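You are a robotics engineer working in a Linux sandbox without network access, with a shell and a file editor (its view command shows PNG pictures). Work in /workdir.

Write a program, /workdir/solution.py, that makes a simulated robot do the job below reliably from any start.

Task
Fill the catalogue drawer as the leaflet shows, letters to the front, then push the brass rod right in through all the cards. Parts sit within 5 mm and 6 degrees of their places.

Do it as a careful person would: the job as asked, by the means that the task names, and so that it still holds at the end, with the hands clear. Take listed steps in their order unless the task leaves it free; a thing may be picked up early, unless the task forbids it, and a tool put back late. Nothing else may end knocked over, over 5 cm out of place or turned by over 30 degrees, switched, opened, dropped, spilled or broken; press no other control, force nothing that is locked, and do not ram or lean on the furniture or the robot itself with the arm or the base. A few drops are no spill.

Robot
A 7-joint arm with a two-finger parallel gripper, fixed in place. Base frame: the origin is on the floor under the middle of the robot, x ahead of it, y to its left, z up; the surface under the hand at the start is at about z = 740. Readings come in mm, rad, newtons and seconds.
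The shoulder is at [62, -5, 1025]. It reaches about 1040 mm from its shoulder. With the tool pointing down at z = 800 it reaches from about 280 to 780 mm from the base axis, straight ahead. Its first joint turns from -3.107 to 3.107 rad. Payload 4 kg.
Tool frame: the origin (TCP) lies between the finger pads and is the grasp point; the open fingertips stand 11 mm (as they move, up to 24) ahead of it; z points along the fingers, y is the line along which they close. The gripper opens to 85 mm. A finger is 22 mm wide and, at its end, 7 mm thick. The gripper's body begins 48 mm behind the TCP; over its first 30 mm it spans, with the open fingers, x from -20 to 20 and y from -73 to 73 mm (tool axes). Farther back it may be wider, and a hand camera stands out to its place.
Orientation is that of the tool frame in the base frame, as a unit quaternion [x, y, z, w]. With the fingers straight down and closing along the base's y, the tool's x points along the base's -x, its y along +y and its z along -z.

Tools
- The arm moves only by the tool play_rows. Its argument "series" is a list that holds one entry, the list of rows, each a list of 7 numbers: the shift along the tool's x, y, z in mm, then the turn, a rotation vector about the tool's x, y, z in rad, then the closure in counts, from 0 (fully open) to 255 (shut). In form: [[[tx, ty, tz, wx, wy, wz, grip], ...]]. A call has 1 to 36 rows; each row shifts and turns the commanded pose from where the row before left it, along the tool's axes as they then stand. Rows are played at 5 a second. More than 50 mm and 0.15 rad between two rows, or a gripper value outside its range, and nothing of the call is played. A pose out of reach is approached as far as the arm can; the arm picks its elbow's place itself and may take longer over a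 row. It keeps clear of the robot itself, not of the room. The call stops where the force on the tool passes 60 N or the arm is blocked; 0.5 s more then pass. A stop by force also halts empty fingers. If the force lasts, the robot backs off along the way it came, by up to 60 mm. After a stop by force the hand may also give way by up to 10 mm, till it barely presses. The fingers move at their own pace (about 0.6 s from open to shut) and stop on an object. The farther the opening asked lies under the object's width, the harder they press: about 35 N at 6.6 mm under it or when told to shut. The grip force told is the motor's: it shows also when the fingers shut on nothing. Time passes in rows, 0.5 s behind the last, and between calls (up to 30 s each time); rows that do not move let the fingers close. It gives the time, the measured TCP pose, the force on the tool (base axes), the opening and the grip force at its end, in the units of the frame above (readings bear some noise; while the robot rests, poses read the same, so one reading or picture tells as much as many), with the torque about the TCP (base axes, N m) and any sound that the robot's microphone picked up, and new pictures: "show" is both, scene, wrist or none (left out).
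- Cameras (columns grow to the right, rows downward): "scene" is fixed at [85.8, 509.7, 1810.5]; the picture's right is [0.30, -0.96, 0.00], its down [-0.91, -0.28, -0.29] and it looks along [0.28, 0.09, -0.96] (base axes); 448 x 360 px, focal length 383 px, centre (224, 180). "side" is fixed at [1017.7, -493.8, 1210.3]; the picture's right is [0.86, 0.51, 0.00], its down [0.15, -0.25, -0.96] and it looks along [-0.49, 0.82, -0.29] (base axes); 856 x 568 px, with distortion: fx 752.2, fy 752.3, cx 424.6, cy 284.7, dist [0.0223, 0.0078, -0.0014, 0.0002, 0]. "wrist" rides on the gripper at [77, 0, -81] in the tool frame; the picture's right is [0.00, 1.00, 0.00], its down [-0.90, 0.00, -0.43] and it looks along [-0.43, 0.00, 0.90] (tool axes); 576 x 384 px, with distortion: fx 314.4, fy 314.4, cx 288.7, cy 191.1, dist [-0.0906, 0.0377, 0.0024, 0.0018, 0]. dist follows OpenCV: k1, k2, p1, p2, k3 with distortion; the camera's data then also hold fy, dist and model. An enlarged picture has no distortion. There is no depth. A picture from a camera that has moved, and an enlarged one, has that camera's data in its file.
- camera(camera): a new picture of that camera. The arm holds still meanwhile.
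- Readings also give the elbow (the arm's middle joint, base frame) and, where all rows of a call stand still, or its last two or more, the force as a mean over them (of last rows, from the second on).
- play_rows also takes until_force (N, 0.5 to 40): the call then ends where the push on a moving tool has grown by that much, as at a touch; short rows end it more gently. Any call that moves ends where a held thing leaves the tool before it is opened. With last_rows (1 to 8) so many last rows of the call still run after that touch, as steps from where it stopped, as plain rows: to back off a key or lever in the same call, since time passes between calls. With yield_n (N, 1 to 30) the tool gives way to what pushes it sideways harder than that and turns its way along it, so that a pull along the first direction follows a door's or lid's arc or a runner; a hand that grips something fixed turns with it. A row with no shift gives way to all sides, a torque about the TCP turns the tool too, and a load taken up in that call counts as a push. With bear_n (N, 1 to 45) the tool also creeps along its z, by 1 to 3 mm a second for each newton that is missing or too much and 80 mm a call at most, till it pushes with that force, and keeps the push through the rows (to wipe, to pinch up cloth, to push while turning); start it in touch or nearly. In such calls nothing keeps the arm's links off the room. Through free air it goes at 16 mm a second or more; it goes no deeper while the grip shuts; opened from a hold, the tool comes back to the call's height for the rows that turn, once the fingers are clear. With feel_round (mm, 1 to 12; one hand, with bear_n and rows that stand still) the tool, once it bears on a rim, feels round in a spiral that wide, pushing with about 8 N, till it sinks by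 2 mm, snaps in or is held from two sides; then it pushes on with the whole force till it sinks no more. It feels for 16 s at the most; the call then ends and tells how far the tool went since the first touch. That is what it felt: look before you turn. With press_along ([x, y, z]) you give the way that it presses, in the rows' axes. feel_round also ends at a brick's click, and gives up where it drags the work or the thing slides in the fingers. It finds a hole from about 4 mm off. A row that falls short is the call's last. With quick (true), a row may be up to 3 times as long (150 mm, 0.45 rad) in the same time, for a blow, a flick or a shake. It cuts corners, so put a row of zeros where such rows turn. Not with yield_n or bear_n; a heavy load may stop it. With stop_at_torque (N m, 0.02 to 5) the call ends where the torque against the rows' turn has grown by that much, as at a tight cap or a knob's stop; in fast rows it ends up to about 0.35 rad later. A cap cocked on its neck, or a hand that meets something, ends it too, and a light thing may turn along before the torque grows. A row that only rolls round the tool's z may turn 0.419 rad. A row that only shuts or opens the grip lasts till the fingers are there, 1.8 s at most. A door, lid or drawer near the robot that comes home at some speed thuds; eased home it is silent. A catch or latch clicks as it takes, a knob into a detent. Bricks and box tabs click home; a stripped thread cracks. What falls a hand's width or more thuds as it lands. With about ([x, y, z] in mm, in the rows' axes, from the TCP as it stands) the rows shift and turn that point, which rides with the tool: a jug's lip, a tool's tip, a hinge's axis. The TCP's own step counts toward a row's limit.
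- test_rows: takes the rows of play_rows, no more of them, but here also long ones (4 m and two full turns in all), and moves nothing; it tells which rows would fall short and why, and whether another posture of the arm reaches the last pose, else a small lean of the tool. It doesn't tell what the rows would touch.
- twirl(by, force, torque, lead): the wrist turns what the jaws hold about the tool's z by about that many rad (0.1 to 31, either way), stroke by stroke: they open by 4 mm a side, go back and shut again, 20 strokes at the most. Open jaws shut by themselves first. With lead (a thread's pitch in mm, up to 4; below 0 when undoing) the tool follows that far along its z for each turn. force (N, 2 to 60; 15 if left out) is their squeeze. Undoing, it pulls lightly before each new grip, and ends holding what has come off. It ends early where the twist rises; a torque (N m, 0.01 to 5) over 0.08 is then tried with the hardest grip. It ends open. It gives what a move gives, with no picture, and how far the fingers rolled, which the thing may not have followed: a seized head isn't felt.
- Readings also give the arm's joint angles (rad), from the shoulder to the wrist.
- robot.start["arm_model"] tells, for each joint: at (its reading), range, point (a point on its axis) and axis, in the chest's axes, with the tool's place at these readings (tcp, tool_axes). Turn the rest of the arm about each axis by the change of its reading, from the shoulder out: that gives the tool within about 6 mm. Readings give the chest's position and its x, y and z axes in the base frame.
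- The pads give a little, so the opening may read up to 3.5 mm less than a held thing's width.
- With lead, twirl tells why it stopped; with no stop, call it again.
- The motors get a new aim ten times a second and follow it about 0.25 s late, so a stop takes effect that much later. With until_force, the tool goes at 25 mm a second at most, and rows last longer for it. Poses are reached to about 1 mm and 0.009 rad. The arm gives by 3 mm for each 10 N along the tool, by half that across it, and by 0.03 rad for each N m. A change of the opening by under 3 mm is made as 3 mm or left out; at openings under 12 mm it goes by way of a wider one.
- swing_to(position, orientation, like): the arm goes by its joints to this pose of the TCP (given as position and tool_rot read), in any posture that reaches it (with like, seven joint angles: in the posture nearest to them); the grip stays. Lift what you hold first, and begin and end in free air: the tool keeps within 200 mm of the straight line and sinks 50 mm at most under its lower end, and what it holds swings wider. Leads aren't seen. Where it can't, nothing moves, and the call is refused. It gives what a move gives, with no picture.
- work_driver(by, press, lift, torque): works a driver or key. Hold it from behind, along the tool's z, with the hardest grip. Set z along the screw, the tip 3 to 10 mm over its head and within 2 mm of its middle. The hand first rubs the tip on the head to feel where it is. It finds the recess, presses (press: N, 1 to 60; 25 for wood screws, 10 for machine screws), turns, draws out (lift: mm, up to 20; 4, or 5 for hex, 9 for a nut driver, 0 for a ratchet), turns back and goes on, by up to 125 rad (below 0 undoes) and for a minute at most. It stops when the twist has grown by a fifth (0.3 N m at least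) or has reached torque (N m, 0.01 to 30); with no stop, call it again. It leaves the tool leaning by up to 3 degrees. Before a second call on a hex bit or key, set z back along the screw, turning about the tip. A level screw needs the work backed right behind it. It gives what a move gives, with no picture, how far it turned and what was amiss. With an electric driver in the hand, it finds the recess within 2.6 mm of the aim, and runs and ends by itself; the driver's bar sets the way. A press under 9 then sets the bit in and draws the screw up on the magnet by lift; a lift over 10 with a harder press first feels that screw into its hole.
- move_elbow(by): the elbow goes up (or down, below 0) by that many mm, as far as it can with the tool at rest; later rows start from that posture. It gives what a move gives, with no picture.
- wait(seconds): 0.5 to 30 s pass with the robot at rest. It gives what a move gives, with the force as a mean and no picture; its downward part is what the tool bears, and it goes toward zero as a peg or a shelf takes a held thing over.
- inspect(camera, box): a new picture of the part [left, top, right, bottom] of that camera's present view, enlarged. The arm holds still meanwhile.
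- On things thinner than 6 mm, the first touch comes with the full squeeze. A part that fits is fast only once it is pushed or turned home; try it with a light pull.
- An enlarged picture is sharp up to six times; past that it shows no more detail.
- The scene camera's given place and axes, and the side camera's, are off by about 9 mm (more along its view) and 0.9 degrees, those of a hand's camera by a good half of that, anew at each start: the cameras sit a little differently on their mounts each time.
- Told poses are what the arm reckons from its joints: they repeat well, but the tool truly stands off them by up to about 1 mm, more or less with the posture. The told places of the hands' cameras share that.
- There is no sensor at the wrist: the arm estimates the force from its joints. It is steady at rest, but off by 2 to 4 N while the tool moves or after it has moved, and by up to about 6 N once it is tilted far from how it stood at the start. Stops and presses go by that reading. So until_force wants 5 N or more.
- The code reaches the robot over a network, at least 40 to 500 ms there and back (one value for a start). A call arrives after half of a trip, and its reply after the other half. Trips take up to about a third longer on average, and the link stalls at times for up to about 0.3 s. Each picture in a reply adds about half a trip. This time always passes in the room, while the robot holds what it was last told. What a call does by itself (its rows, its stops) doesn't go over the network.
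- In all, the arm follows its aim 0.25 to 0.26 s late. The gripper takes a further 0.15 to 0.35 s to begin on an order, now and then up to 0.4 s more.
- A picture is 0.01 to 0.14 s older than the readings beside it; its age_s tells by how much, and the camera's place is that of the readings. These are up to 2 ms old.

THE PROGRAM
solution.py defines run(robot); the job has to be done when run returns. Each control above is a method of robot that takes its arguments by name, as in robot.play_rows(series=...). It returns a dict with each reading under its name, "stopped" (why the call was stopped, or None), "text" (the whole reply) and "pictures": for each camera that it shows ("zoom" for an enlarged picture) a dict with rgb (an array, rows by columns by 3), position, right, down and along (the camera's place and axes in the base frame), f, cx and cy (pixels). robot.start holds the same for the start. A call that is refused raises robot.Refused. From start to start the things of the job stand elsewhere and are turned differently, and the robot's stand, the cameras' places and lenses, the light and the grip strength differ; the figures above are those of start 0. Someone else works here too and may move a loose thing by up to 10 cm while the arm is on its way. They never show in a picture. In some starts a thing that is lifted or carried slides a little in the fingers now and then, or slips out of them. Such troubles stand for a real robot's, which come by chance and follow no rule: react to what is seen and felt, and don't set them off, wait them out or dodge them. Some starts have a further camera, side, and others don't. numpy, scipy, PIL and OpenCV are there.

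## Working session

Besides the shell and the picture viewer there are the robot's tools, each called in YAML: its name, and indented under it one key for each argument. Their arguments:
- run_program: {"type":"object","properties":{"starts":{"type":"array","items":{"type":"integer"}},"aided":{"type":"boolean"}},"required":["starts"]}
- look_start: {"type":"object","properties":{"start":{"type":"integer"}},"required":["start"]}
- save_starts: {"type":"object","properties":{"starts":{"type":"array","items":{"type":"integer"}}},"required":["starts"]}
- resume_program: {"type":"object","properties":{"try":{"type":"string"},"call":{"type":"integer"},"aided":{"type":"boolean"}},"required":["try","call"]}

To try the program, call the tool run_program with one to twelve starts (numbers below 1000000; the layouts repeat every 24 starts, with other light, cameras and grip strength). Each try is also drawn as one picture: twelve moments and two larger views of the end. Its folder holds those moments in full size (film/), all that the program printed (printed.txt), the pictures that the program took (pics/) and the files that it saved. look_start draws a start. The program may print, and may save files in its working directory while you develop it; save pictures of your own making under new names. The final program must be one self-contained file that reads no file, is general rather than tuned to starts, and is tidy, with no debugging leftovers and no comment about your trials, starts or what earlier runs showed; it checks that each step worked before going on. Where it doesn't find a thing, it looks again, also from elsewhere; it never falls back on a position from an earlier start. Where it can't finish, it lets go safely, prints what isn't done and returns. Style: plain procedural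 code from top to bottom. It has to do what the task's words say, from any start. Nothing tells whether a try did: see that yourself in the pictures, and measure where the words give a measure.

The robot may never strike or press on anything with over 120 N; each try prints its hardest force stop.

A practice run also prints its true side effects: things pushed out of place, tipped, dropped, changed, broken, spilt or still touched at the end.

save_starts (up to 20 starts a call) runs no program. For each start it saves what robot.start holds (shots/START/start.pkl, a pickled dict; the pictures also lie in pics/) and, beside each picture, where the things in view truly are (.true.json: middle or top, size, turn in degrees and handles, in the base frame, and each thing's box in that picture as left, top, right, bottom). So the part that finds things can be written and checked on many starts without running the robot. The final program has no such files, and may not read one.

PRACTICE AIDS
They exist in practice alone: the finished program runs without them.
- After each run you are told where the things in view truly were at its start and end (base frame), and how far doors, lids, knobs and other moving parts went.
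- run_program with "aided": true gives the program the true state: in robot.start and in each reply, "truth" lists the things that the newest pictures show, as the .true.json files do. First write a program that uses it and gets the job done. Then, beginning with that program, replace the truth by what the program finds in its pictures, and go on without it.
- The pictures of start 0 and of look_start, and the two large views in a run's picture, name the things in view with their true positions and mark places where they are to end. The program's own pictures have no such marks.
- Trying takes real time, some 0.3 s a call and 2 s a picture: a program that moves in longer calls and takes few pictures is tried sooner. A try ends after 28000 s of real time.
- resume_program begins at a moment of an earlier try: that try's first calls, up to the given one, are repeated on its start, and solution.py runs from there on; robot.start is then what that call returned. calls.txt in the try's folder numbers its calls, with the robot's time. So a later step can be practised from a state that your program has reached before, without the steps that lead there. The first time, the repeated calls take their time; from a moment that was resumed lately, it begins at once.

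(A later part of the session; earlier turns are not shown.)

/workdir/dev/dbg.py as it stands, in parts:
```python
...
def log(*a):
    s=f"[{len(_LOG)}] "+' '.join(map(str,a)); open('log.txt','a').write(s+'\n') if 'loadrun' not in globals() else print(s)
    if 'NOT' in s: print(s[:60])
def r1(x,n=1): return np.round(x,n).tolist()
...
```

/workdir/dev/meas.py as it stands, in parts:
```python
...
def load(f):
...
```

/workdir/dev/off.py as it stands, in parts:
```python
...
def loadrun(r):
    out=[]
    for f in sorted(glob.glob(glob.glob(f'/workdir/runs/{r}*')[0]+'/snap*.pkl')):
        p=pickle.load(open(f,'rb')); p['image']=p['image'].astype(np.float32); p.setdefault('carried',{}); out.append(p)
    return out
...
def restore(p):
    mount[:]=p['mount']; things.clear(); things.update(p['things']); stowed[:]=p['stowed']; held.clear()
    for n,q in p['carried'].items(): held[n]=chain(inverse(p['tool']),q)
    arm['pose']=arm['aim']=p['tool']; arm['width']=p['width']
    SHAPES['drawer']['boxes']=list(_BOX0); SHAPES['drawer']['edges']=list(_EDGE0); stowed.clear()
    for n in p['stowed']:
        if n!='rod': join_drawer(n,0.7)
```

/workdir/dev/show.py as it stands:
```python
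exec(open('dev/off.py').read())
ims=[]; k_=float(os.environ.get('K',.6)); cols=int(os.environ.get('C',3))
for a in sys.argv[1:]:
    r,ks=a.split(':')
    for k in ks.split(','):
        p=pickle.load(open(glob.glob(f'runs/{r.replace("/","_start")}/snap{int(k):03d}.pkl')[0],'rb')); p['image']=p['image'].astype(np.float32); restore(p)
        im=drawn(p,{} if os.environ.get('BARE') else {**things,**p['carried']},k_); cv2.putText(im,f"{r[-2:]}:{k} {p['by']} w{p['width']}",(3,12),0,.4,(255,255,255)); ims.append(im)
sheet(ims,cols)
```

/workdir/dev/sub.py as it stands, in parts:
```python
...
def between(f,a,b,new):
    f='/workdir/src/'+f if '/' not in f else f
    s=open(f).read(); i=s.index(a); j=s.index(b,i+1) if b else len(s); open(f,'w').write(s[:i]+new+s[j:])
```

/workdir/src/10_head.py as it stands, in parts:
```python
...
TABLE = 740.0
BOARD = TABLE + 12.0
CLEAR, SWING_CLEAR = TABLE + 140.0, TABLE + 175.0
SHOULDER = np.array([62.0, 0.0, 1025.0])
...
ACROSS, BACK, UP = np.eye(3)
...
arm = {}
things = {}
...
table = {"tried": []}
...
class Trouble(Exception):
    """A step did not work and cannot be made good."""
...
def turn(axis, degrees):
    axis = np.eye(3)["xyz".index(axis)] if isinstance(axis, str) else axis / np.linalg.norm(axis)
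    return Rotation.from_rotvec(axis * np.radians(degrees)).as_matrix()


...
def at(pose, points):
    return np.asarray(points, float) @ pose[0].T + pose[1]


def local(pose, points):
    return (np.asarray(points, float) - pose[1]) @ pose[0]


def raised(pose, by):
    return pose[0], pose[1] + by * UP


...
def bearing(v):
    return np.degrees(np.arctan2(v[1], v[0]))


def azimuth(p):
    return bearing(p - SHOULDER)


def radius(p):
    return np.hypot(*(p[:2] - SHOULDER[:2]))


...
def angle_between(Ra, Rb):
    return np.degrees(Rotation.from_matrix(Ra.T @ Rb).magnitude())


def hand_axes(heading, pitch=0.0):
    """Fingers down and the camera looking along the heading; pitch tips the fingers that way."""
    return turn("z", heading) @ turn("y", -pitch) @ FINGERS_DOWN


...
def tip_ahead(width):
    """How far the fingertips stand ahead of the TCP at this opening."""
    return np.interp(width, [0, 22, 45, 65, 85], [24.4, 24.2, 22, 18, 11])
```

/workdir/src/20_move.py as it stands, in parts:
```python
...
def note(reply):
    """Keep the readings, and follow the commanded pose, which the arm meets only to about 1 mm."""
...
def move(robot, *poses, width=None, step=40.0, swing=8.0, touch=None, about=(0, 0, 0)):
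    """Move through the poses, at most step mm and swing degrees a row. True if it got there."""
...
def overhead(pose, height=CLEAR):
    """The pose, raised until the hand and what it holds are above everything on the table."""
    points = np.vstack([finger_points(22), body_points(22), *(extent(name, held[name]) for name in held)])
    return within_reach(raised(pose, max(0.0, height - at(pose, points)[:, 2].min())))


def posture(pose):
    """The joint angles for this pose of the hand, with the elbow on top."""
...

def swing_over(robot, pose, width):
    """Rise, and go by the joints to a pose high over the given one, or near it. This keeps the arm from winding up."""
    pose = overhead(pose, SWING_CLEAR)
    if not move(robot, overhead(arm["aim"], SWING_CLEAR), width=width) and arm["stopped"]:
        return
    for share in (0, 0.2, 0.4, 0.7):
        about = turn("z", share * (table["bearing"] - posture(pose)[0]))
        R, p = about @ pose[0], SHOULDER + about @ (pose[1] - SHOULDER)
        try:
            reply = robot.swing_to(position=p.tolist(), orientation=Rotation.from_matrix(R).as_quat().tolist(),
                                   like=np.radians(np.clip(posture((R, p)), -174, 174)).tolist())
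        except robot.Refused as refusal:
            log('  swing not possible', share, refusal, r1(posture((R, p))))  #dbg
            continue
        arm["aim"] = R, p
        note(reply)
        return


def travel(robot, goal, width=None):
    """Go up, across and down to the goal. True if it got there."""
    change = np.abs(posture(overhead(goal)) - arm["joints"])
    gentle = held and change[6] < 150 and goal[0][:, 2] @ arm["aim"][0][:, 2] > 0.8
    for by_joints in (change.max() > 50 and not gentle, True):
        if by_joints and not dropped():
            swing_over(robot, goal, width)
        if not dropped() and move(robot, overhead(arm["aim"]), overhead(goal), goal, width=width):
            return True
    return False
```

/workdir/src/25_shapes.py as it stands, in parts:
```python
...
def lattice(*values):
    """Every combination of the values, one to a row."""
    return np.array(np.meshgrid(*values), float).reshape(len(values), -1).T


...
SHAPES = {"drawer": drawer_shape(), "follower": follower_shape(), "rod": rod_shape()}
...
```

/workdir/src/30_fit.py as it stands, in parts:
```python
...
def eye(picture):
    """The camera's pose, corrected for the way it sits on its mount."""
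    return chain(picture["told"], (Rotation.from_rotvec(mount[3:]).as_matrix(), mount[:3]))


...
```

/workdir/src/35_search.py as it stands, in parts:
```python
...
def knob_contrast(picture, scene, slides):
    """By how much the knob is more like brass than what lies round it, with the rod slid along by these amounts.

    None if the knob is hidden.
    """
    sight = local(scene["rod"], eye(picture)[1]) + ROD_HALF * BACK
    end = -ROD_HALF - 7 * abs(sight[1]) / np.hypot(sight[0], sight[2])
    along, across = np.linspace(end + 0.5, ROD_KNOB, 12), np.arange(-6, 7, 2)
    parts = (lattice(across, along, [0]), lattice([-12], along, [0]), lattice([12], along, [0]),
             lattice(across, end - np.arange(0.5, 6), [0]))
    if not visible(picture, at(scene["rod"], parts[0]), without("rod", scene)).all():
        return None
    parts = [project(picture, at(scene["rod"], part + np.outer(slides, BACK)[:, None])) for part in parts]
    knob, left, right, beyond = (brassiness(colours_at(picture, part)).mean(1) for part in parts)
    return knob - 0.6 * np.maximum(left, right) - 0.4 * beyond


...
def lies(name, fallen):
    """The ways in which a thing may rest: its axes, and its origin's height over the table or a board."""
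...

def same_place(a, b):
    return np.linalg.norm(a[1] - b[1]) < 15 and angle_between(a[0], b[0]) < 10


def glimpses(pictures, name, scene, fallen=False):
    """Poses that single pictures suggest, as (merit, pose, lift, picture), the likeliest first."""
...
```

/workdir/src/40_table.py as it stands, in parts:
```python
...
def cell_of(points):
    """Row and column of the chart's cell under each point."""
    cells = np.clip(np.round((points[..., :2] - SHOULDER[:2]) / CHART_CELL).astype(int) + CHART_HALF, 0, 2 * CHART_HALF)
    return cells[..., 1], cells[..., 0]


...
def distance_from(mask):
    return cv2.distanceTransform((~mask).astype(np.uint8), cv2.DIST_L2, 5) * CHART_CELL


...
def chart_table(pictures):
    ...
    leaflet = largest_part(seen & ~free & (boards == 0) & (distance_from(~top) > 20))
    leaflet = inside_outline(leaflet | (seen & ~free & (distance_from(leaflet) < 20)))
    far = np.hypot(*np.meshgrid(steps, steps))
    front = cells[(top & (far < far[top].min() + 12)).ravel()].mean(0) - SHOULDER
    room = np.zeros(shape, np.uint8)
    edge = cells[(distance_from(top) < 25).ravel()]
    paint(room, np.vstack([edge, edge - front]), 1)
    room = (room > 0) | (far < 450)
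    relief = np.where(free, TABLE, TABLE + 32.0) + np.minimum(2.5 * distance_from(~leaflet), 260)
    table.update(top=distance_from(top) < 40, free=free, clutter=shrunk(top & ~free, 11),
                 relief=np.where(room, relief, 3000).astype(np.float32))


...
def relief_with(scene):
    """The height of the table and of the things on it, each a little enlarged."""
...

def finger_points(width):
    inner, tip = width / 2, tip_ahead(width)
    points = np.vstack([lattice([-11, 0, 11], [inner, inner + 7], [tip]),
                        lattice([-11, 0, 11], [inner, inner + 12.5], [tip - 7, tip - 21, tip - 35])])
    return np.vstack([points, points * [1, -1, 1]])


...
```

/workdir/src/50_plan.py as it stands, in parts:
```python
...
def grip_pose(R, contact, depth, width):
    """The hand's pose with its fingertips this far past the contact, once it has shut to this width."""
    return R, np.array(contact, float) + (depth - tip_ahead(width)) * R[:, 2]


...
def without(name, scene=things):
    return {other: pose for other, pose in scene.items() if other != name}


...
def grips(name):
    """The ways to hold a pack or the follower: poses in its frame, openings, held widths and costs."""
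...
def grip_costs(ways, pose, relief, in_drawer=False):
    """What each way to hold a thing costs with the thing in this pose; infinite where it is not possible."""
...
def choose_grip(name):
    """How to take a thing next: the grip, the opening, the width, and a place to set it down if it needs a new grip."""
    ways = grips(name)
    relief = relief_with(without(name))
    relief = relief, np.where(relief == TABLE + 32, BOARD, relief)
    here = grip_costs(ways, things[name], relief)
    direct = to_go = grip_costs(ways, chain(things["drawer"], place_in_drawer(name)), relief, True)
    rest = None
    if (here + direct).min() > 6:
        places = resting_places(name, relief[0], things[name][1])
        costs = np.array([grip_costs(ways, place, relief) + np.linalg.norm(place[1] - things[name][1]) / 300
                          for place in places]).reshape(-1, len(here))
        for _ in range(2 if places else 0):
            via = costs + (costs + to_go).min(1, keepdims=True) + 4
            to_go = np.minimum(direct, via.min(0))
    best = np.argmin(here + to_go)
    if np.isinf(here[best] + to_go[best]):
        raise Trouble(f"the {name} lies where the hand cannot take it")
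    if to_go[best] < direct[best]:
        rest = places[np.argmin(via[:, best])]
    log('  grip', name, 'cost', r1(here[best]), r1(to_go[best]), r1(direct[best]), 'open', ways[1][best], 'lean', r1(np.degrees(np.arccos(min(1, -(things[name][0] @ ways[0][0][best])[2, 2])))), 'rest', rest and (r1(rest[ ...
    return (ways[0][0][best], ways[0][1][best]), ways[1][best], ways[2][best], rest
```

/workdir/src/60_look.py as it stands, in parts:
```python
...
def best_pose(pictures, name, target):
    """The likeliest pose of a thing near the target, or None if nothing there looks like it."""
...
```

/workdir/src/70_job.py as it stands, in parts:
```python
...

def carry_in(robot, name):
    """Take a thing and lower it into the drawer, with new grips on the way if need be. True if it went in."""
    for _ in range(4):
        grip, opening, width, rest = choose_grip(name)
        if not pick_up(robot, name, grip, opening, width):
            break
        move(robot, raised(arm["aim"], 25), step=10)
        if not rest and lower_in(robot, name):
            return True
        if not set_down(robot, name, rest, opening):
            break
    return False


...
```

```bash
cd /workdir && sed -n '/STATE follower/,/STATE rod/p' runs/028_start73/log.txt | cut -c1-200; grep -n "60 N\|force" runs/028_start73/trace.txt | cut -c1-260
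```

```text
[47] STATE follower time 422.5
[47]   grip follower cost 0.3 0.2 0.2 open 45.0 lean 10.0 rest None
[48]   there follower [0.84, 0.84] (0.93, 107, 2.2) ([0.6, -1.2, -0.0], [0.0, -0.0, -0.0])
[49]   there follower [0.78, 0.78] (0.88, 91, 1.3) ([0.3, 0.3, -0.0], [0.0, 0.0, -0.1])
[49]   took follower 21.7 ([-0.0, -0.1, -0.3], [-0.2, 0.1, 0.2])
[49]    move short stopped in row 5: the held thing left the tool; the commanded pose is now the measured one ([13.6, -386.7, -17.4], [12.7, -1.3, -71.9]) [-0.5, -0.9, 0.7] [1.35, 0.82, 0.06, 0.81, -0
[49] ODD dropped follower [174.2, 636.7, 984.5] 439.7
[52]   near follower 0.84 ([37.0, 646.0, 755.0], 13.0)
[52]   near best follower 0.84 ([37.0, 646.0, 755.0], [-0.0, -1.0, 0.0])
[55]   near follower 0.89 ([38.0, 647.0, 755.0], 13.0)
[55]   near best follower 0.89 ([38.0, 647.0, 755.0], [-0.0, -1.0, 0.0])
[55]   grip follower cost 4.2 25.2 inf open 85.0 lean 30.0 rest ([23.0, 739.0, 802.0], [-0.3, -1.0, 0.0])
[56]   there follower [0.8, 0.8] (0.96, 61, 0.3) ([0.2, -0.0, 0.7], [0.0, 0.0, 0.0])
[57]   there follower [0.8, 0.8] (0.95, 62, 0.3) ([-0.2, -0.0, -0.5], [0.0, 0.0, 0.0])
[57]   took follower 70.1 ([-0.2, -0.4, -1.7], [0.2, 0.0, 0.1])
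[57]   swing not possible 0 it found no way there; nothing moved [70.0, 63.6, 0.0, 46.9, -60.2, 84.0, 110.2]
[57]   swing not possible 0.2 it found no way there; nothing moved [66.1, 63.6, 0.0, 46.9, -60.2, 84.0, 110.2]
[57]   swing not possible 0.4 it found no way there; nothing moved [62.1, 63.6, 0.0, 46.9, -60.2, 84.0, 110.2]
[57]   swing not possible 0.7 it found no way there; nothing moved [56.2, 63.6, 0.0, 46.9, -60.2, 84.0, 110.2]
[58]   in hand follower 0.54 ([-0.3, 1.8, -0.6], [-0.3, 0.2, 0.0])
[58]   set down follower [34.8, 699.1, 773.0] 532.4
[58]   grip follower cost 5.0 9.3 inf open 58.0 lean 35.0 rest ([62.0, 680.0, 740.0], [0.0, 0.0, 1.0])
[58]   swing not possible 0 it found no way there; nothing moved [104.0, 31.6, 0.0, 95.3, 38.1, 26.7, 120.6]
[59]   there follower [0.01, 0.05] (0.09, 13, 3.3) ([-0.0, 26.9, -17.2], [2.0, -0.0, -0.0])
[62]   near follower 0.82 ([-32.0, 664.0, 755.0], 53.0)
[62]   near best follower 0.82 ([-32.0, 664.0, 755.0], [-0.0, -1.0, 0.0])
[65]   near follower 0.9 ([-32.0, 664.0, 755.0], 53.0)
[65]   near best follower 0.9 ([-32.0, 664.0, 755.0], [0.0, -1.0, 0.0])
[65]   grip follower cost 10.0 21.4 inf open 85.0 lean 40.0 rest ([375.0, 703.0, 802.0], [0.5, -0.9, 0.0])
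[65]   swing not possible 0 it found no way there; nothing moved [124.0, 40.6, 0.0, 81.4, 48.4, 54.5, -99.4]
[65]   swing not possible 0.2 it found no way there; nothing moved [109.3, 40.6, 0.0, 81.4, 48.4, 54.5, -99.4]
[66]   there follower [0.9, 0.9] (0.99, 114, 0.9) ([-0.1, 0.0, -0.7], [-0.0, 0.1, 0.0])
[67]   there follower [0.85, 0.85] (0.98, 79, 0.6) ([0.5, 0.0, -0.5], [-0.0, 0.1, 0.0])
[67]   took follower 70.1 ([-0.1, 0.2, 0.1], [0.1, 0.1, -0.1])
[67]   swing not possible 0 it found no way there; nothing moved [78.7, 39.4, 0.0, 74.0, 56.0, 44.0, 97.0]
[67]   swing not possible 0.2 it found no way there; nothing moved [73.0, 39.4, 0.0, 74.0, 56.0, 44.0, 97.0]
[67]   swing not possible 0.4 it found no way there; nothing moved [67.4, 39.4, 0.0, 74.0, 56.0, 44.0, 97.0]
[67]   swing not possible 0.7 it found no way there; nothing moved [58.8, 39.4, 0.0, 74.0, 56.0, 44.0, 97.0]
[67]    move short stopped in row 18: the held thing left the tool; the commanded pose is now the measured one ([-2.0, 51.1, -130.2], [-2.0, 4.2, 39.7]) [0.3, -2.3, 0.9] [1.23, 0.74, -0.55, 1.42, 1.36
[67] ODD dropped follower [265.4, 658.6, 981.2] 638.7
[70]   near follower 0.9 ([386.0, 847.0, 755.0], 48.0)
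[70]   near best follower 0.9 ([386.0, 847.0, 755.0], [-0.0, -1.0, 0.0])
[73]   near follower 0.88 ([386.0, 847.0, 755.0], 48.0)
[73]   near best follower 0.88 ([386.0, 847.0, 755.0], [-0.0, -1.0, 0.0])
[73]   grip follower cost 3.4 19.3 inf open 85.0 lean 45.0 rest ([447.0, 667.0, 802.0], [0.5, -0.9, 0.0])
[74]   there follower [0.88, 0.87] (0.96, 111, 0.5) ([0.6, 0.0, -1.5], [-0.0, 0.1, -0.0])
[75]   there follower [0.69, 0.69] (0.82, 63, 0.6) ([-2.4, 0.0, -0.8], [-0.0, 0.5, 0.0])
[75]   took follower 70.1 ([-0.4, 0.6, 0.2], [-0.0, 0.1, -0.0])
[75]   swing not possible 0 it found no way there; nothing moved [68.5, 39.3, 0.0, 70.2, 42.4, 40.7, 116.0]
[75]   swing not possible 0.2 it found no way there; nothing moved [64.8, 39.3, 0.0, 70.2, 42.4, 40.7, 116.0]
[75]   swing not possible 0.4 it found no way there; nothing moved [61.2, 39.3, 0.0, 70.2, 42.4, 40.7, 116.0]
[75]   swing not possible 0.7 it found no way there; nothing moved [55.8, 39.3, 0.0, 70.2, 42.4, 40.7, 116.0]
[76]   in hand follower 0.73 ([1.1, -0.4, -0.4], [0.1, 0.3, 0.0])
[76]   set down follower [459.8, 633.2, 854.0] 737.9
[76]   grip follower cost 2.8 6.8 inf open 58.0 lean 50.0 rest ([449.0, 595.0, 740.0], [0.0, 0.0, 1.0])
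[77]   there follower [0.85, 0.85] (0.96, 97, 0.4) ([-0.0, 1.9, -2.5], [-0.4, -0.0, 0.0])
[78]   there follower [0.82, 0.82] (0.98, 60, 0.2) ([-0.0, -0.4, 0.8], [-0.2, -0.0, 0.0])
[78]   took follower 30.1 ([0.5, 0.0, -0.1], [-0.3, -0.0, -0.1])
[78]   swing not possible 0 it found no way there; nothing moved [41.9, 44.4, 0.0, 64.7, -42.4, 58.2, 82.2]
[78]   swing not possible 0.2 it found no way there; nothing moved [43.6, 44.4, 0.0, 64.7, -42.4, 58.2, 82.2]
[78]   swing not possible 0.4 it found no way there; nothing moved [45.3, 44.4, 0.0, 64.7, -42.4, 58.2, 82.2]
[78]   swing not possible 0.7 it found no way there; nothing moved [47.8, 44.4, 0.0, 64.7, -42.4, 58.2, 82.2]
[79]   in hand follower 0.27 ([0.3, 1.1, 0.2], [0.0, -0.0, 0.1])
[79]   set down follower [451.3, 587.4, 809.3] 775.2
[79]   grip follower cost 0.3 0.0 0.0 open 45.0 lean 5.0 rest None
[80]   there follower [0.88, 0.88] (0.97, 114, 0.7) ([-0.5, 1.7, -0.0], [-0.0, -0.0, 0.4])
[81]   there follower [0.74, 0.74] (0.83, 97, 0.5) ([-0.3, 1.1, -0.0], [-0.0, -0.0, 0.0])
[81]   took follower 22.0 ([0.1, -0.2, -0.2], [-0.0, 0.1, -0.1])
[82]   there drawer [0.8, 0.8] (0.89, 110, 12.0) ([0.3, 0.3, -0.0], [-0.0, -0.0, 0.1])
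[82]   in hand follower 0.77 ([-1.0, -2.6, -0.6], [0.2, 0.1, -0.1])
[83]   in hand follower 0.81 ([-0.5, 0.7, 0.4], [0.1, -0.0, -0.0])
[83]   lowered follower True ([-1.4, 68.5, 30.1], [0.1, 0.1, -0.2]) [-0.1, -1.8, -2.3]
[84]   there drawer [0.8, 0.8] (0.87, 131, 12.0) ([-0.2, -0.2, 0.0], [-0.0, 0.0, -0.1])
[84]   there follower [0.69, 0.38] (0.46, 53, 0.7) ([-0.3, 1.9, -0.0], [0.0, 0.0, 0.4])
[84]   stands follower True ([-0.3, 2.2, -0.0], [0.0, 0.0, 0.4])
[84] STATE rod time 813.2
213:546.2 sw 31 st 707 q [1.58, 1.1, -0.55, 0.55, 0.38, 1.44, 1.39] p [-73.0, 698.0, 909.0] w 70.1 F [-1.4, -2.7, -1.4] the force on the tool passed its limit at 60 N (the readings are from after the stop); the commanded pose is now the measured one 
```

View /workdir/runs/028_start73/film.png

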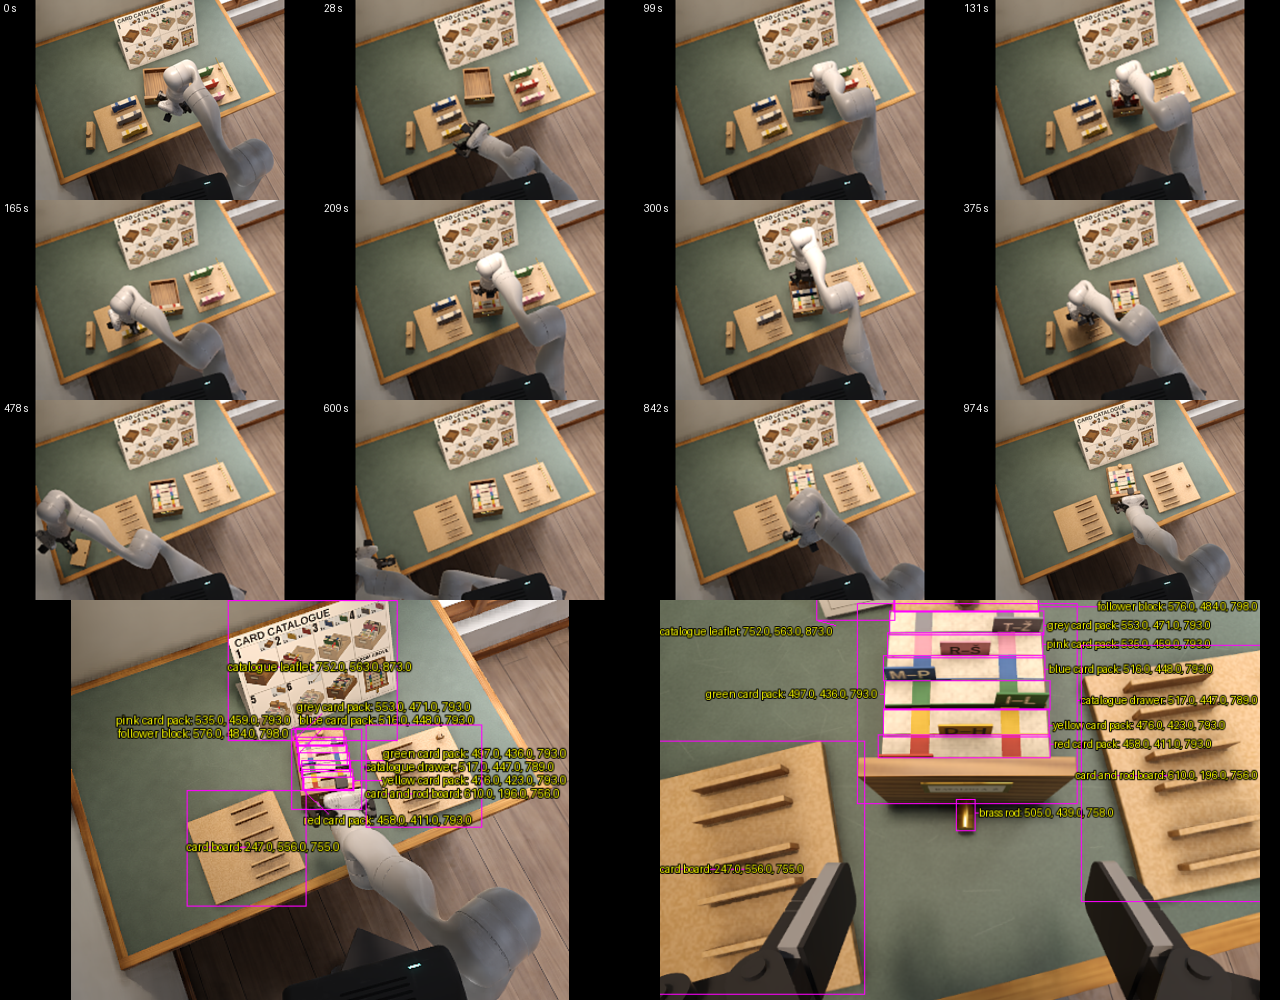

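```bash
cd /workdir && awk '$1>425 && $1<560' runs/028_start73/trace.txt | cut -c1-170; python dev/show.py 028/73:57,58,59
```

```text
429.5 sw 2 st 679 q [1.38, 0.9, -0.01, 0.8, -0.15, 1.38, 1.19] p [133.0, 660.0, 941.0] w 45.0 F [-1.8, -0.1, -0.7]  
430.3 sw 3 st 671 q [1.38, 0.9, -0.02, 0.85, -0.15, 1.32, 1.2] p [133.0, 660.0, 924.0] w 45.0 F [-0.7, -1.3, 2.7]  
431.5 sw 3 st 667 q [1.4, 0.94, -0.02, 0.88, -0.15, 1.25, 1.19] p [122.0, 666.0, 890.0] w 45.0 F [0.2, 0.2, -1.0]  
432.5 sw 3 st 666 q [1.39, 0.95, -0.02, 0.88, -0.15, 1.24, 1.19] p [122.0, 667.0, 887.0] w 45.0 F [-1.0, -1.7, 0.0]  
434.9 sw 2 st 657 q [1.4, 0.98, -0.0, 0.94, -0.17, 1.15, 1.21] p [123.0, 667.0, 845.0] w 45.0 F [-0.1, -2.4, -1.0]  
436.9 sw 2 st 656 q [1.4, 0.98, -0.0, 0.94, -0.17, 1.15, 1.21] p [123.0, 667.0, 845.0] w 21.7 F [0.2, -2.7, -0.9]  
438.1 sw 2 st 662 q [1.4, 0.96, -0.01, 0.91, -0.17, 1.2, 1.19] p [123.0, 667.0, 870.0] w 21.7 F [-0.6, 0.1, -1.4]  
439.7 sw -1 st 677 q [1.35, 0.82, 0.06, 0.81, -0.19, 1.44, 1.06] p [174.0, 637.0, 984.0] w 0.0 F [-0.5, -0.9, 0.7] stopped in row 5: the held thing left the tool; the com
441.1 sw -1 st 676 q [1.35, 0.82, 0.06, 0.81, -0.19, 1.44, 1.06] p [174.0, 637.0, 985.0] w 45.6 F [0.3, -0.3, 0.8]  
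442.3 sw 0 st 695 q [1.34, 0.82, 0.06, 0.67, -0.18, 1.58, 1.03] p [174.0, 637.0, 1029.0] w 45.6 F [-1.1, -1.9, -1.1]  
443.5 sw 5 st 680 q [1.26, 0.83, -0.05, 0.78, -0.22, 1.46, 1.35] p [169.0, 639.0, 996.0] w 84.3 F [-0.4, -0.9, 0.3]  
444.5 sw 4 st 680 q [1.26, 0.83, -0.05, 0.78, -0.22, 1.46, 1.34] p [169.0, 639.0, 996.0] w 84.3 F [-0.6, -0.9, 0.4]  
453.1 sw 0 st 681 q [1.52, 0.83, 0.04, 0.78, 0.23, 1.47, -1.34] p [178.0, 637.0, 997.0] w 84.3 F [-0.6, -0.9, 0.2]  
453.9 sw 0 st 681 q [1.52, 0.83, 0.04, 0.78, 0.23, 1.47, -1.33] p [178.0, 637.0, 997.0] w 84.3 F [-0.6, -0.9, 0.2]  
454.9 sw 0 st 681 q [1.52, 0.83, 0.04, 0.78, 0.23, 1.47, -1.33] p [178.0, 637.0, 997.0] w 84.3 F [-0.6, -1.0, 0.2]  
459.6 sw 1 st 609 q [1.33, 0.62, 0.01, 1.2, -0.04, 1.25, -2.7] p [187.0, 556.0, 982.0] w 84.3 F [-1.0, 0.4, 0.9]  
460.4 sw 1 st 609 q [1.33, 0.62, 0.01, 1.2, -0.04, 1.25, -2.7] p [187.0, 556.0, 981.0] w 84.3 F [-1.2, 0.3, 1.0]  
465.4 sw 1 st 609 q [1.33, 0.62, 0.01, 1.2, -0.04, 1.25, -2.7] p [187.0, 556.0, 981.0] w 84.3 F [-1.2, 0.4, 1.0]  
477.7 sw 7 st 718 q [1.49, 1.0, -0.06, 0.44, -0.22, 1.64, 1.3] p [24.0, 687.0, 997.0] w 84.3 F [-1.4, -0.2, -0.1]  
478.5 sw 7 st 718 q [1.49, 1.0, -0.06, 0.44, -0.22, 1.64, 1.3] p [24.0, 687.0, 997.0] w 84.3 F [-1.4, 0.0, 0.0]  
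479.5 sw 7 st 718 q [1.49, 1.0, -0.06, 0.44, -0.22, 1.64, 1.3] p [24.0, 687.0, 996.0] w 84.3 F [-1.5, 0.0, 0.0]  
487.8 sw 3 st 718 q [1.73, 0.99, 0.02, 0.45, 0.24, 1.63, -1.3] p [33.0, 688.0, 996.0] w 84.3 F [0.3, -1.4, -1.5]  
488.9 sw 3 st 716 q [1.73, 0.99, 0.02, 0.46, 0.25, 1.62, -1.3] p [33.0, 687.0, 996.0] w 84.3 F [0.5, -1.8, -1.7]  
489.8 sw 3 st 717 q [1.73, 0.99, 0.02, 0.46, 0.25, 1.62, -1.3] p [33.0, 688.0, 996.0] w 84.3 F [0.6, -2.1, -1.0]  
494.7 sw 0 st 645 q [1.57, 0.72, 0.03, 1.01, -0.05, 1.34, -2.71] p [60.0, 610.0, 982.0] w 84.3 F [-2.5, 0.3, 0.7]  
495.5 sw 0 st 645 q [1.57, 0.72, 0.03, 1.01, -0.05, 1.34, -2.71] p [60.0, 610.0, 982.0] w 84.3 F [-2.6, 0.1, 0.7]  
505.7 sw 0 st 645 q [1.57, 0.72, 0.03, 1.01, -0.05, 1.34, -2.71] p [60.0, 610.0, 982.0] w 84.3 F [-2.5, 0.2, 0.7]  
510.8 sw 6 st 719 q [1.37, 1.14, -0.03, 0.41, -0.46, 1.8, -1.22] p [41.0, 647.0, 942.0] w 84.3 F [-3.0, -0.4, -0.5]  
512.0 sw 5 st 718 q [1.38, 1.18, -0.03, 0.44, -0.46, 1.74, -1.19] p [40.0, 655.0, 907.0] w 84.3 F [-2.0, -1.1, -2.0]  
513.6 sw 6 st 718 q [1.44, 1.3, -0.04, 0.43, -0.46, 1.6, -1.18] p [0.0, 675.0, 819.0] w 84.3 F [-2.7, -0.6, -0.4]  
514.6 sw 6 st 718 q [1.43, 1.3, -0.04, 0.44, -0.46, 1.59, -1.18] p [1.0, 675.0, 816.0] w 84.3 F [-1.0, -1.8, 0.9]  
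517.0 sw 6 st 716 q [1.43, 1.35, -0.04, 0.47, -0.45, 1.53, -1.15] p [1.0, 675.0, 774.0] w 84.3 F [-1.6, -0.3, 2.5]  
519.0 sw 6 st 715 q [1.43, 1.34, -0.04, 0.48, -0.45, 1.52, -1.15] p [1.0, 675.0, 776.0] w 70.1 F [-0.4, -0.8, 3.8]  
520.3 sw 6 st 715 q [1.43, 1.31, -0.04, 0.47, -0.45, 1.56, -1.17] p [0.0, 675.0, 800.0] w 70.1 F [-2.8, -0.7, -2.2]  
521.7 sw 7 st 718 q [1.42, 1.11, -0.06, 0.44, -0.45, 1.76, -1.28] p [2.0, 651.0, 948.0] w 70.1 F [-2.2, -0.6, -3.4]  
528.3 sw 41 st 674 q [1.0, 1.39, -0.69, 0.81, -0.39, 1.16, 1.87] p [32.0, 701.0, 818.0] w 70.1 F [0.3, -0.3, -3.6]  
530.4 sw 41 st 675 q [1.0, 1.43, -0.69, 0.8, -0.38, 1.16, 1.89] p [34.0, 699.0, 798.0] w 70.1 F [-1.5, 0.0, 0.2]  
532.4 sw 42 st 678 q [1.0, 1.47, -0.69, 0.78, -0.38, 1.15, 1.92] p [35.0, 699.0, 773.0] w 70.1 F [-2.7, -0.4, 1.8]  
533.8 sw 42 st 678 q [1.0, 1.47, -0.69, 0.78, -0.38, 1.15, 1.92] p [35.0, 699.0, 772.0] w 84.3 F [-1.2, -1.5, -0.1]  
535.0 sw 41 st 673 q [1.0, 1.4, -0.7, 0.82, -0.38, 1.16, 1.87] p [35.0, 699.0, 818.0] w 84.3 F [-3.8, -1.7, 0.7]  
540.9 sw 41 st 674 q [0.99, 1.22, -0.73, 0.81, -0.39, 1.26, 1.72] p [35.0, 699.0, 937.0] w 70.7 F [-1.7, -0.7, -0.6]  
546.2 sw 31 st 707 q [1.58, 1.1, -0.55, 0.55, 0.38, 1.44, 1.39] p [-73.0, 698.0, 909.0] w 70.1 F [-1.4, -2.7, -1.4] the force on the tool passed its limit at 60 N (the re
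549.5 sw 15 st 494 q [1.55, 0.65, -0.4, 1.68, 1.13, 0.58, 1.74] p [-6.0, 629.0, 906.0] w 70.1 F [0.5, -1.8, -1.1]  
551.1 sw 17 st 504 q [1.51, 0.61, -0.47, 1.64, 1.04, 0.65, 1.85] p [-6.0, 629.0, 942.0] w 84.9 F [-2.2, -0.1, -0.4]  
555.6 sw 7 st 719 q [1.5, 1.0, -0.05, 0.43, -0.22, 1.64, 1.3] p [22.0, 689.0, 997.0] w 84.9 F [-0.4, -2.6, -0.7]  
556.4 sw 6 st 719 q [1.5, 1.0, -0.05, 0.43, -0.22, 1.64, 1.3] p [22.0, 689.0, 997.0] w 84.9 F [-0.7, -2.3, -0.4]  
557.4 sw 6 st 719 q [1.5, 1.0, -0.05, 0.43, -0.22, 1.64, 1.3] p [22.0, 689.0, 997.0] w 84.9 F [-0.6, -2.4, -0.5]  
```

View /workdir/pics/a.png

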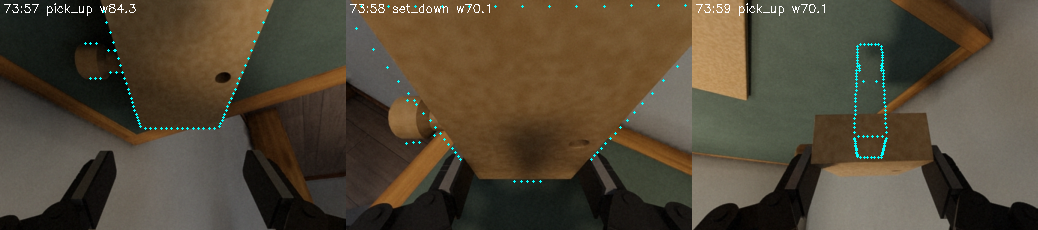

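```bash
cd /workdir
cat mkr dev/sub.py dev/sab.py dev/off.py; ls dev; tail -8 runs/028_start77/calls.txt | cut -c1-150; ls runs/028_start77 | grep state
```

```text
#!/bin/bash
# ./mkr RUN TAG devfile : embeds runs/RUN*/state_TAG.pkl as STATE
cd /workdir
python - <<P
import glob,zlib,base64
b=open(glob.glob('runs/$1*/state_$2.pkl')[0],'rb').read()
open('dev/_state.py','w').write('STATE='+repr(base64.b64encode(zlib.compress(b,9)))+'\n')
P
./mk dev/dbg.py dev/_state.py $3
def sub(f,a,b,n=1):
    f='/workdir/src/'+f if '/' not in f else f
    s=open(f).read(); assert s.count(a)==n,(f,a,s.count(a)); open(f,'w').write(s.replace(a,b))
def between(f,a,b,new):
    f='/workdir/src/'+f if '/' not in f else f
    s=open(f).read(); i=s.index(a); j=s.index(b,i+1) if b else len(s); open(f,'w').write(s[:i]+new+s[j:])

# ---- dev only: open the fingers at a random moment of a carry
import random as _rnd
class Sab:
    def __init__(s,robot,plan): s.r=robot; s.plan=plan; s.left=None; s.done=set()
    def __getattr__(s,k): return getattr(s.r,k)
    def play_rows(s,series,**kw):
        rows=series[0]; name=next(iter(held),None)
        if name not in s.plan or name in s.done or arm['grip']<250 or not holding(): return s.r.play_rows(series=series,**kw)
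        if s.left is None or s.left[0]!=name: s.left=[name,_rnd.randint(*s.plan[name])]
        if s.left[1]>=len(rows): s.left[1]-=len(rows); return s.r.play_rows(series=series,**kw)
        k=s.left[1]; g=float(max(0,255*(1-(arm['width']+9)/85.3))); rows=[r[:6]+[g if i>=k else r[6]] for i,r in enumerate(rows[:k+3])]
        s.r.play_rows(series=[rows+[[0.]*6+[g]]*3]); rep=s.r.play_rows(series=[[[0.]*6+[255.]]*4]); s.done.add(name)
        log('ODD SABOTAGE',name,r1(rep['position'],0),'width',rep['width'],'from drawer',r1(local(things['drawer'],rep['position']),0) if 'drawer' in things else ''); rep['stopped']='sabotage'; return rep
_run0=run
def run(robot):
    _rnd.seed(int(abs(robot.start['position'][0])*10)+SEED)
    names=_rnd.sample([*PACKS,'follower'],NDROP)
    _run0(Sab(robot,{**{n:(2,24) for n in names},'rod':(2,RODMAX)}))
SEED=2; NDROP=4; RODMAX=30
import glob,pickle,sys,os
import numpy as np
_src=''.join(open(f).read() for f in sorted(glob.glob('/workdir/src/*.py')))
exec(_src)
_d=open('/workdir/dev/dbg.py').read(); exec(_d[:_d.index('_LOG=[]')])
def loadrun(r):
    out=[]
    for f in sorted(glob.glob(glob.glob(f'/workdir/runs/{r}*')[0]+'/snap*.pkl')):
        p=pickle.load(open(f,'rb')); p['image']=p['image'].astype(np.float32); p.setdefault('carried',{}); out.append(p)
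    return out
def drawn(pic,scene,k=1.0):
    im=cv2.resize(np.clip(pic['image'],0,255).astype(np.uint8),None,fx=k,fy=k,interpolation=cv2.INTER_CUBIC)
    for n in scene:
        P,_,_=outline(n,scene[n],eye(pic)[1]); P=P[visible(pic,P,scene)]
        for u in project(pic,P): cv2.circle(im,tuple(int(v) for v in (u+.5)*k),1,(0,255,255),-1)
    return im
def sheet(ims,cols,f='/workdir/pics/a.png'):
    H=max(i.shape[0] for i in ims);W=max(i.shape[1] for i in ims); M=np.zeros((-(-len(ims)//cols)*H,cols*W,3),np.uint8)
    for k,i in enumerate(ims): M[k//cols*H:k//cols*H+i.shape[0],k%cols*W:k%cols*W+i.shape[1]]=np.clip(i,0,255)
    cv2.imwrite(f,M[:,:,::-1])
def rect(pic,pose,o,u,v,U,V,k=4,grid=10,gain=1):
    a,b=np.meshgrid(np.arange(U[0],U[1],1/k)+.5/k,np.arange(V[1],V[0],-1/k)-.5/k)
    P=at(pose,np.array(o)+a[...,None]*np.array(u)+b[...,None]*np.array(v))
    im=np.clip(colours_at(pic,project(pic,P))*gain,0,255).astype(np.uint8).copy()
    for x in range(int(np.ceil(U[0]/grid))*grid,int(U[1]),grid):
        for y in range(int(np.ceil(V[0]/grid))*grid,int(V[1]),grid):
            cv2.circle(im,(int((x-U[0])*k),int((V[1]-y)*k)),1 if x and y else 2,(0,255,255),-1)
    return im
def loadstart(s):
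    r=f"{'013' if s<12 else '014'}_start{s}"; d=f'/workdir/runs/{r}'
    out=[]
    for f in sorted(glob.glob(d+'/snap*.pkl')):
        p=pickle.load(open(f,'rb')); p['image']=p['image'].astype(np.float32); p.setdefault('carried',{}); out.append(p)
    return out,pickle.load(open(d+'/truth.pkl','rb'))
def true_scene(T,s=None):
    out=truth_of({'truth':T.values()}); r=T['brass rod']; out['rod']=flat_pose(*r['centre'],r['yaw'])
    f=T['follower block']
    if f['tilt']:
        R=turn('z',f['yaw'])@turn('x',90 if s in (17,21) else -90); out['follower']=(R,np.array(f['centre'])-50*R[:,2])
    return out
_LOG=[]
def plot(x,ys,lo,hi,W=520,H=300):
    im=np.full((H,W,3),255,np.uint8); X=lambda v:(np.array(v)-x[0])/(x[-1]-x[0])*(W-1); Y=lambda v:(hi-np.array(v))/(hi-lo)*(H-1)
    for g in range(int(np.ceil(x[0])),int(x[-1])+1): cv2.line(im,(int(X(g)),0),(int(X(g)),H),(220,220,220))
    for y,c in ys: cv2.polylines(im,[np.int32(np.c_[X(x),Y(y)])],False,c)
    cv2.putText(im,f'{lo}..{hi}',(3,12),0,.4,(0,0,0)); return im
_BOX0=list(SHAPES['drawer']['boxes']); _EDGE0=list(SHAPES['drawer']['edges'])
def restore(p):
    mount[:]=p['mount']; things.clear(); things.update(p['things']); stowed[:]=p['stowed']; held.clear()
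    for n,q in p['carried'].items(): held[n]=chain(inverse(p['tool']),q)
    arm['pose']=arm['aim']=p['tool']; arm['width']=p['width']
    SHAPES['drawer']['boxes']=list(_BOX0); SHAPES['drawer']['edges']=list(_EDGE0); stowed.clear()
    for n in p['stowed']:
        if n!='rod': join_drawer(n,0.7)
_state.py
an.py
base.py
dbg.py
e1.py
e2.py
e3.py
e4.py
e5.py
meas.py
mkstates.py
mont.py
off.py
ok.py
sab.py
show.py
sub.py
t13.py
t14.py
t15.py
t16.py
t17.py
t18.py
t19.py
t20.py
t21.py
t22.py
t23.py
t24.py
t25.py
t26.py
t27.py
t28.py
t29.py
there.py
146 323.3 s inspect
147 324.5 s play_rows
148 329.2 s swing_to
149 330.2 s play_rows
150 330.5 s inspect
151 350.8 s play_rows
152 352.2 s play_rows
153 353.2 s play_rows
state_blue.pkl
state_green.pkl
state_red.pkl
state_yellow.pkl
```

```bash
cd /workdir && cp -r src src_ctx6 && cat > /tmp/e.py <<'E'
from dev.sub import *
between('20_move.py','def swing_over','def travel','''def in_the_open(pose):
    """The pose, brought round and drawn in to where the hand has room on all sides."""
    about = turn("z", 0.7 * (table["bearing"] - posture(pose)[0]))
    drawn = min(1.0, 520 / radius(pose[1]))
    return overhead((about @ pose[0], SHOULDER + about @ (pose[1] - SHOULDER) * [drawn, drawn, 1]), SWING_CLEAR)


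def swing_over(robot, pose, width):
    """Rise, and go by the joints to a pose high over the given one, or near it. This keeps the arm from winding up.

    A swing that twists the arm strays from the straight line, so it is made in the open.
    """
    ends = overhead(arm["aim"], SWING_CLEAR), overhead(pose, SWING_CLEAR)
    twisted = np.abs(posture(ends[1]) - arm["joints"])[[2, 4]].max() > 50
    for start, end in [ends, map(in_the_open, ends)][int(twisted):]:
        if not move(robot, ends[0], start, width=width) and arm["stopped"]:
            return
        try:
            reply = robot.swing_to(position=end[1].tolist(), orientation=Rotation.from_matrix(end[0]).as_quat().tolist(),
                                   like=np.radians(np.clip(posture(end), -174, 174)).tolist())
        except robot.Refused as refusal:
            log('  swing not possible', twisted, refusal, r1(arm['joints'], 0), r1(posture(end), 0))  #dbg
            continue
        arm["aim"] = end
        note(reply)
        return


''')
sub('20_move.py','''    change = np.abs(posture(overhead(goal)) - arm["joints"])
''','''    if width is not None and not same_place(arm["aim"], overhead(arm["aim"])):
        move(robot, overhead(arm["aim"]))
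    change = np.abs(posture(overhead(goal)) - arm["joints"])
''')
sub('35_search.py','''def same_place(a, b):
    return np.linalg.norm(a[1] - b[1]) < 15 and angle_between(a[0], b[0]) < 10


''','')
sub('10_head.py','''def hand_axes(''','''def same_place(a, b):
    return np.linalg.norm(a[1] - b[1]) < 15 and angle_between(a[0], b[0]) < 10


def hand_axes(''')
sub('40_table.py','''def finger_points(''','''def reliefs_with(scene):
    """The relief for the hand's body, and that for its fingers, which may feel their way between a board's rails."""
    relief = relief_with(scene)
    return relief, np.where(relief == RAILS, BOARD, relief)


def finger_points(''')
sub('40_table.py','TABLE + 32.0','RAILS')
sub('10_head.py','BOARD = TABLE + 12.0','BOARD, RAILS = TABLE + 12.0, TABLE + 32.0')
sub('50_plan.py','''    """How to take a thing next: the grip, the opening, the width, and a place to set it down if it needs a new grip."""
    ways = grips(name)
    relief = relief_with(without(name))
    relief = relief, np.where(relief == TABLE + 32, BOARD, relief)
''','''    """How to take a thing next, or None if it cannot be taken where it lies.

    Returns the grip, the opening, the width, and a place to set the thing down if it needs a new grip.
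    """
    ways, relief = grips(name), reliefs_with(without(name))
''')
sub('50_plan.py','''        raise Trouble(f"the {name} lies where the hand cannot take it")
''','''        return None
''')
open('src/50_plan.py','a').write('''

def shove_plans(name):
    """The ways to slide a thing into the open with the shut fingers, as (cost, the hand's first pose, its shift)."""
    (R, p), ways, relief = things[name], grips(name), reliefs_with(without(name))
    body = at((R, p), lattice(*(np.linspace(*span, 6) for span in np.reshape(SHAPES[name]["boxes"][0], (3, 2)))))
    middle, outward = body.mean(0), turn("z", azimuth(p))
    ground = np.maximum(body[:, 2], min(relief[0][cell_of(middle)], RAILS)) + 2
    inland, room = distance_from(~table["top"]), distance_from(relief[0] > RAILS)
    choices = lattice(range(0, 46, 15), range(0, 360, 90), [18, 30, 42], [-8, -2, 3])
    for axis, sign, far in lattice(range(3), [-1, 1], [45, 90]).astype(int):
        heading = bearing(sign * R[:, axis])
        way = turn("z", heading)[:, 0]
        rear = middle + ((body - middle) @ way).min() * way
        tried = any(np.linalg.norm(rear - 18 * way - place) < 25 for place in table["tried"])
        if abs(R[2, axis]) > 0.7 or inland[cell_of(middle + far * way)] < 95 or tried:
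            continue
        poses = [grip_pose(outward @ turn("y", -lean) @ outward.T @ hand_axes(heading + roll),
                           rear - gap * way + height * UP, 0, 0) for lean, roll, gap, height in choices]
        hands = tuple(map(np.array, zip(*poses))), np.ones(len(poses)), None, choices[:, 2:].sum(1) / 10
        costs = np.max([grip_costs(hands, (np.eye(3), np.zeros(3)), reliefs_with(things)),
                        *(grip_costs(hands, (np.eye(3), gone * way), relief) for gone in range(20, far + 31, 20))], 0)
        blocked = [np.mean(relief[0][cell_of(body + gone * way)] > ground) for gone in np.linspace(0, far, 7)]
        then = min(grip_costs(ways, (R, p + far * way), relief).min(), 20)
        cost = costs.min() + then + 150 * (max(blocked) - blocked[0]) + 6 * (axis > 0)
        if np.isfinite(cost):
            best = np.argmin(costs)
            yield cost - room[cell_of(middle + far * way)] / 50, poses[best], (far + choices[best, 2] - 11) * way
''')
sub('70_job.py','''def carry_in(''','''def shove(robot, name):
    """Slide a thing that the fingers cannot get round to a more open place, if there is a way."""
    _, start, shift = min(shove_plans(name), key=lambda plan: plan[0], default=(None,) * 3)
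    log('ODD shove', name, _, start and (r1(start[1], 0), r1(start[0][:, 2]), r1(shift, 0)))  #dbg
    if not start:
        return
    table["tried"].append(at(start, [0, 0, tip_ahead(0)]))
    if travel(robot, raised(start, 45), width=0) and move(robot, start, step=5, touch=10):
        move(robot, (start[0], start[1] + shift), step=4, touch=10)
        things[name] = things[name][0], things[name][1] + arm["pose"][1] - start[1]
        move(robot, (start[0], arm["aim"][1] - 0.12 * shift), step=6)
    move(robot, raised(arm["aim"], 60), step=15)


def carry_in(''')
sub('70_job.py','''        grip, opening, width, rest = choose_grip(name)
        if not pick_up''','''        plan = choose_grip(name)
        if not plan:
            shove(robot, name)
            break
        grip, opening, width, rest = plan
        if not pick_up''')
E
PYTHONPATH=. python /tmp/e.py && cat > dev/t30.py <<'E'
exec(open('dev/off.py').read())
import time
P=loadrun('028_start77'); S=pickle.load(open('runs/028_start77/state_blue.pkl','rb')); table.update(S['table'])
restore(P[-1]); pose=best_pose(P[-3:],'blue',np.array([258,565,770.])); things['blue']=pose
t=time.time(); print(choose_grip('blue'),time.time()-t)
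t=time.time()
for c,s,sh in shove_plans('blue'): print(r1(c),r1(local(pose,s[1]),0),r1(s[1],0),r1(s[0][:,2],2),r1(s[0][:,0],1),r1(sh,0))
print(time.time()-t)
E
python dev/t30.py
```

```text
[0]   near blue 0.19 ([226.0, 544.0, 740.0], -57.0)
[0]   near best blue 0.65 ([268.0, 571.0, 768.0], [0.0, 0.87, 0.5])
None 3.663623809814453
21.1 [93.0, 14.0, 46.0] [291.0, 476.0, 803.0] [0.0, 0.0, -1.0] [-0.5, 0.8, 0.0] [-35.0, 54.0, 0.0]
5.7 [93.0, 14.0, 46.0] [291.0, 476.0, 803.0] [0.0, 0.0, -1.0] [-0.5, 0.8, 0.0] [-59.0, 91.0, 0.0]
6.5 [-93.0, 14.0, 46.0] [190.0, 631.0, 803.0] [0.0, 0.0, -1.0] [-0.5, 0.8, 0.0] [35.0, -54.0, 0.0]
38.1 [-93.0, 14.0, 46.0] [190.0, 631.0, 803.0] [0.0, 0.0, -1.0] [-0.5, 0.8, 0.0] [59.0, -91.0, 0.0]
93.1 [0.0, 48.0, -13.0] [297.0, 591.0, 803.0] [0.0, 0.0, -1.0] [0.8, 0.5, 0.0] [-54.0, -35.0, 0.0]
0.2514028549194336
```

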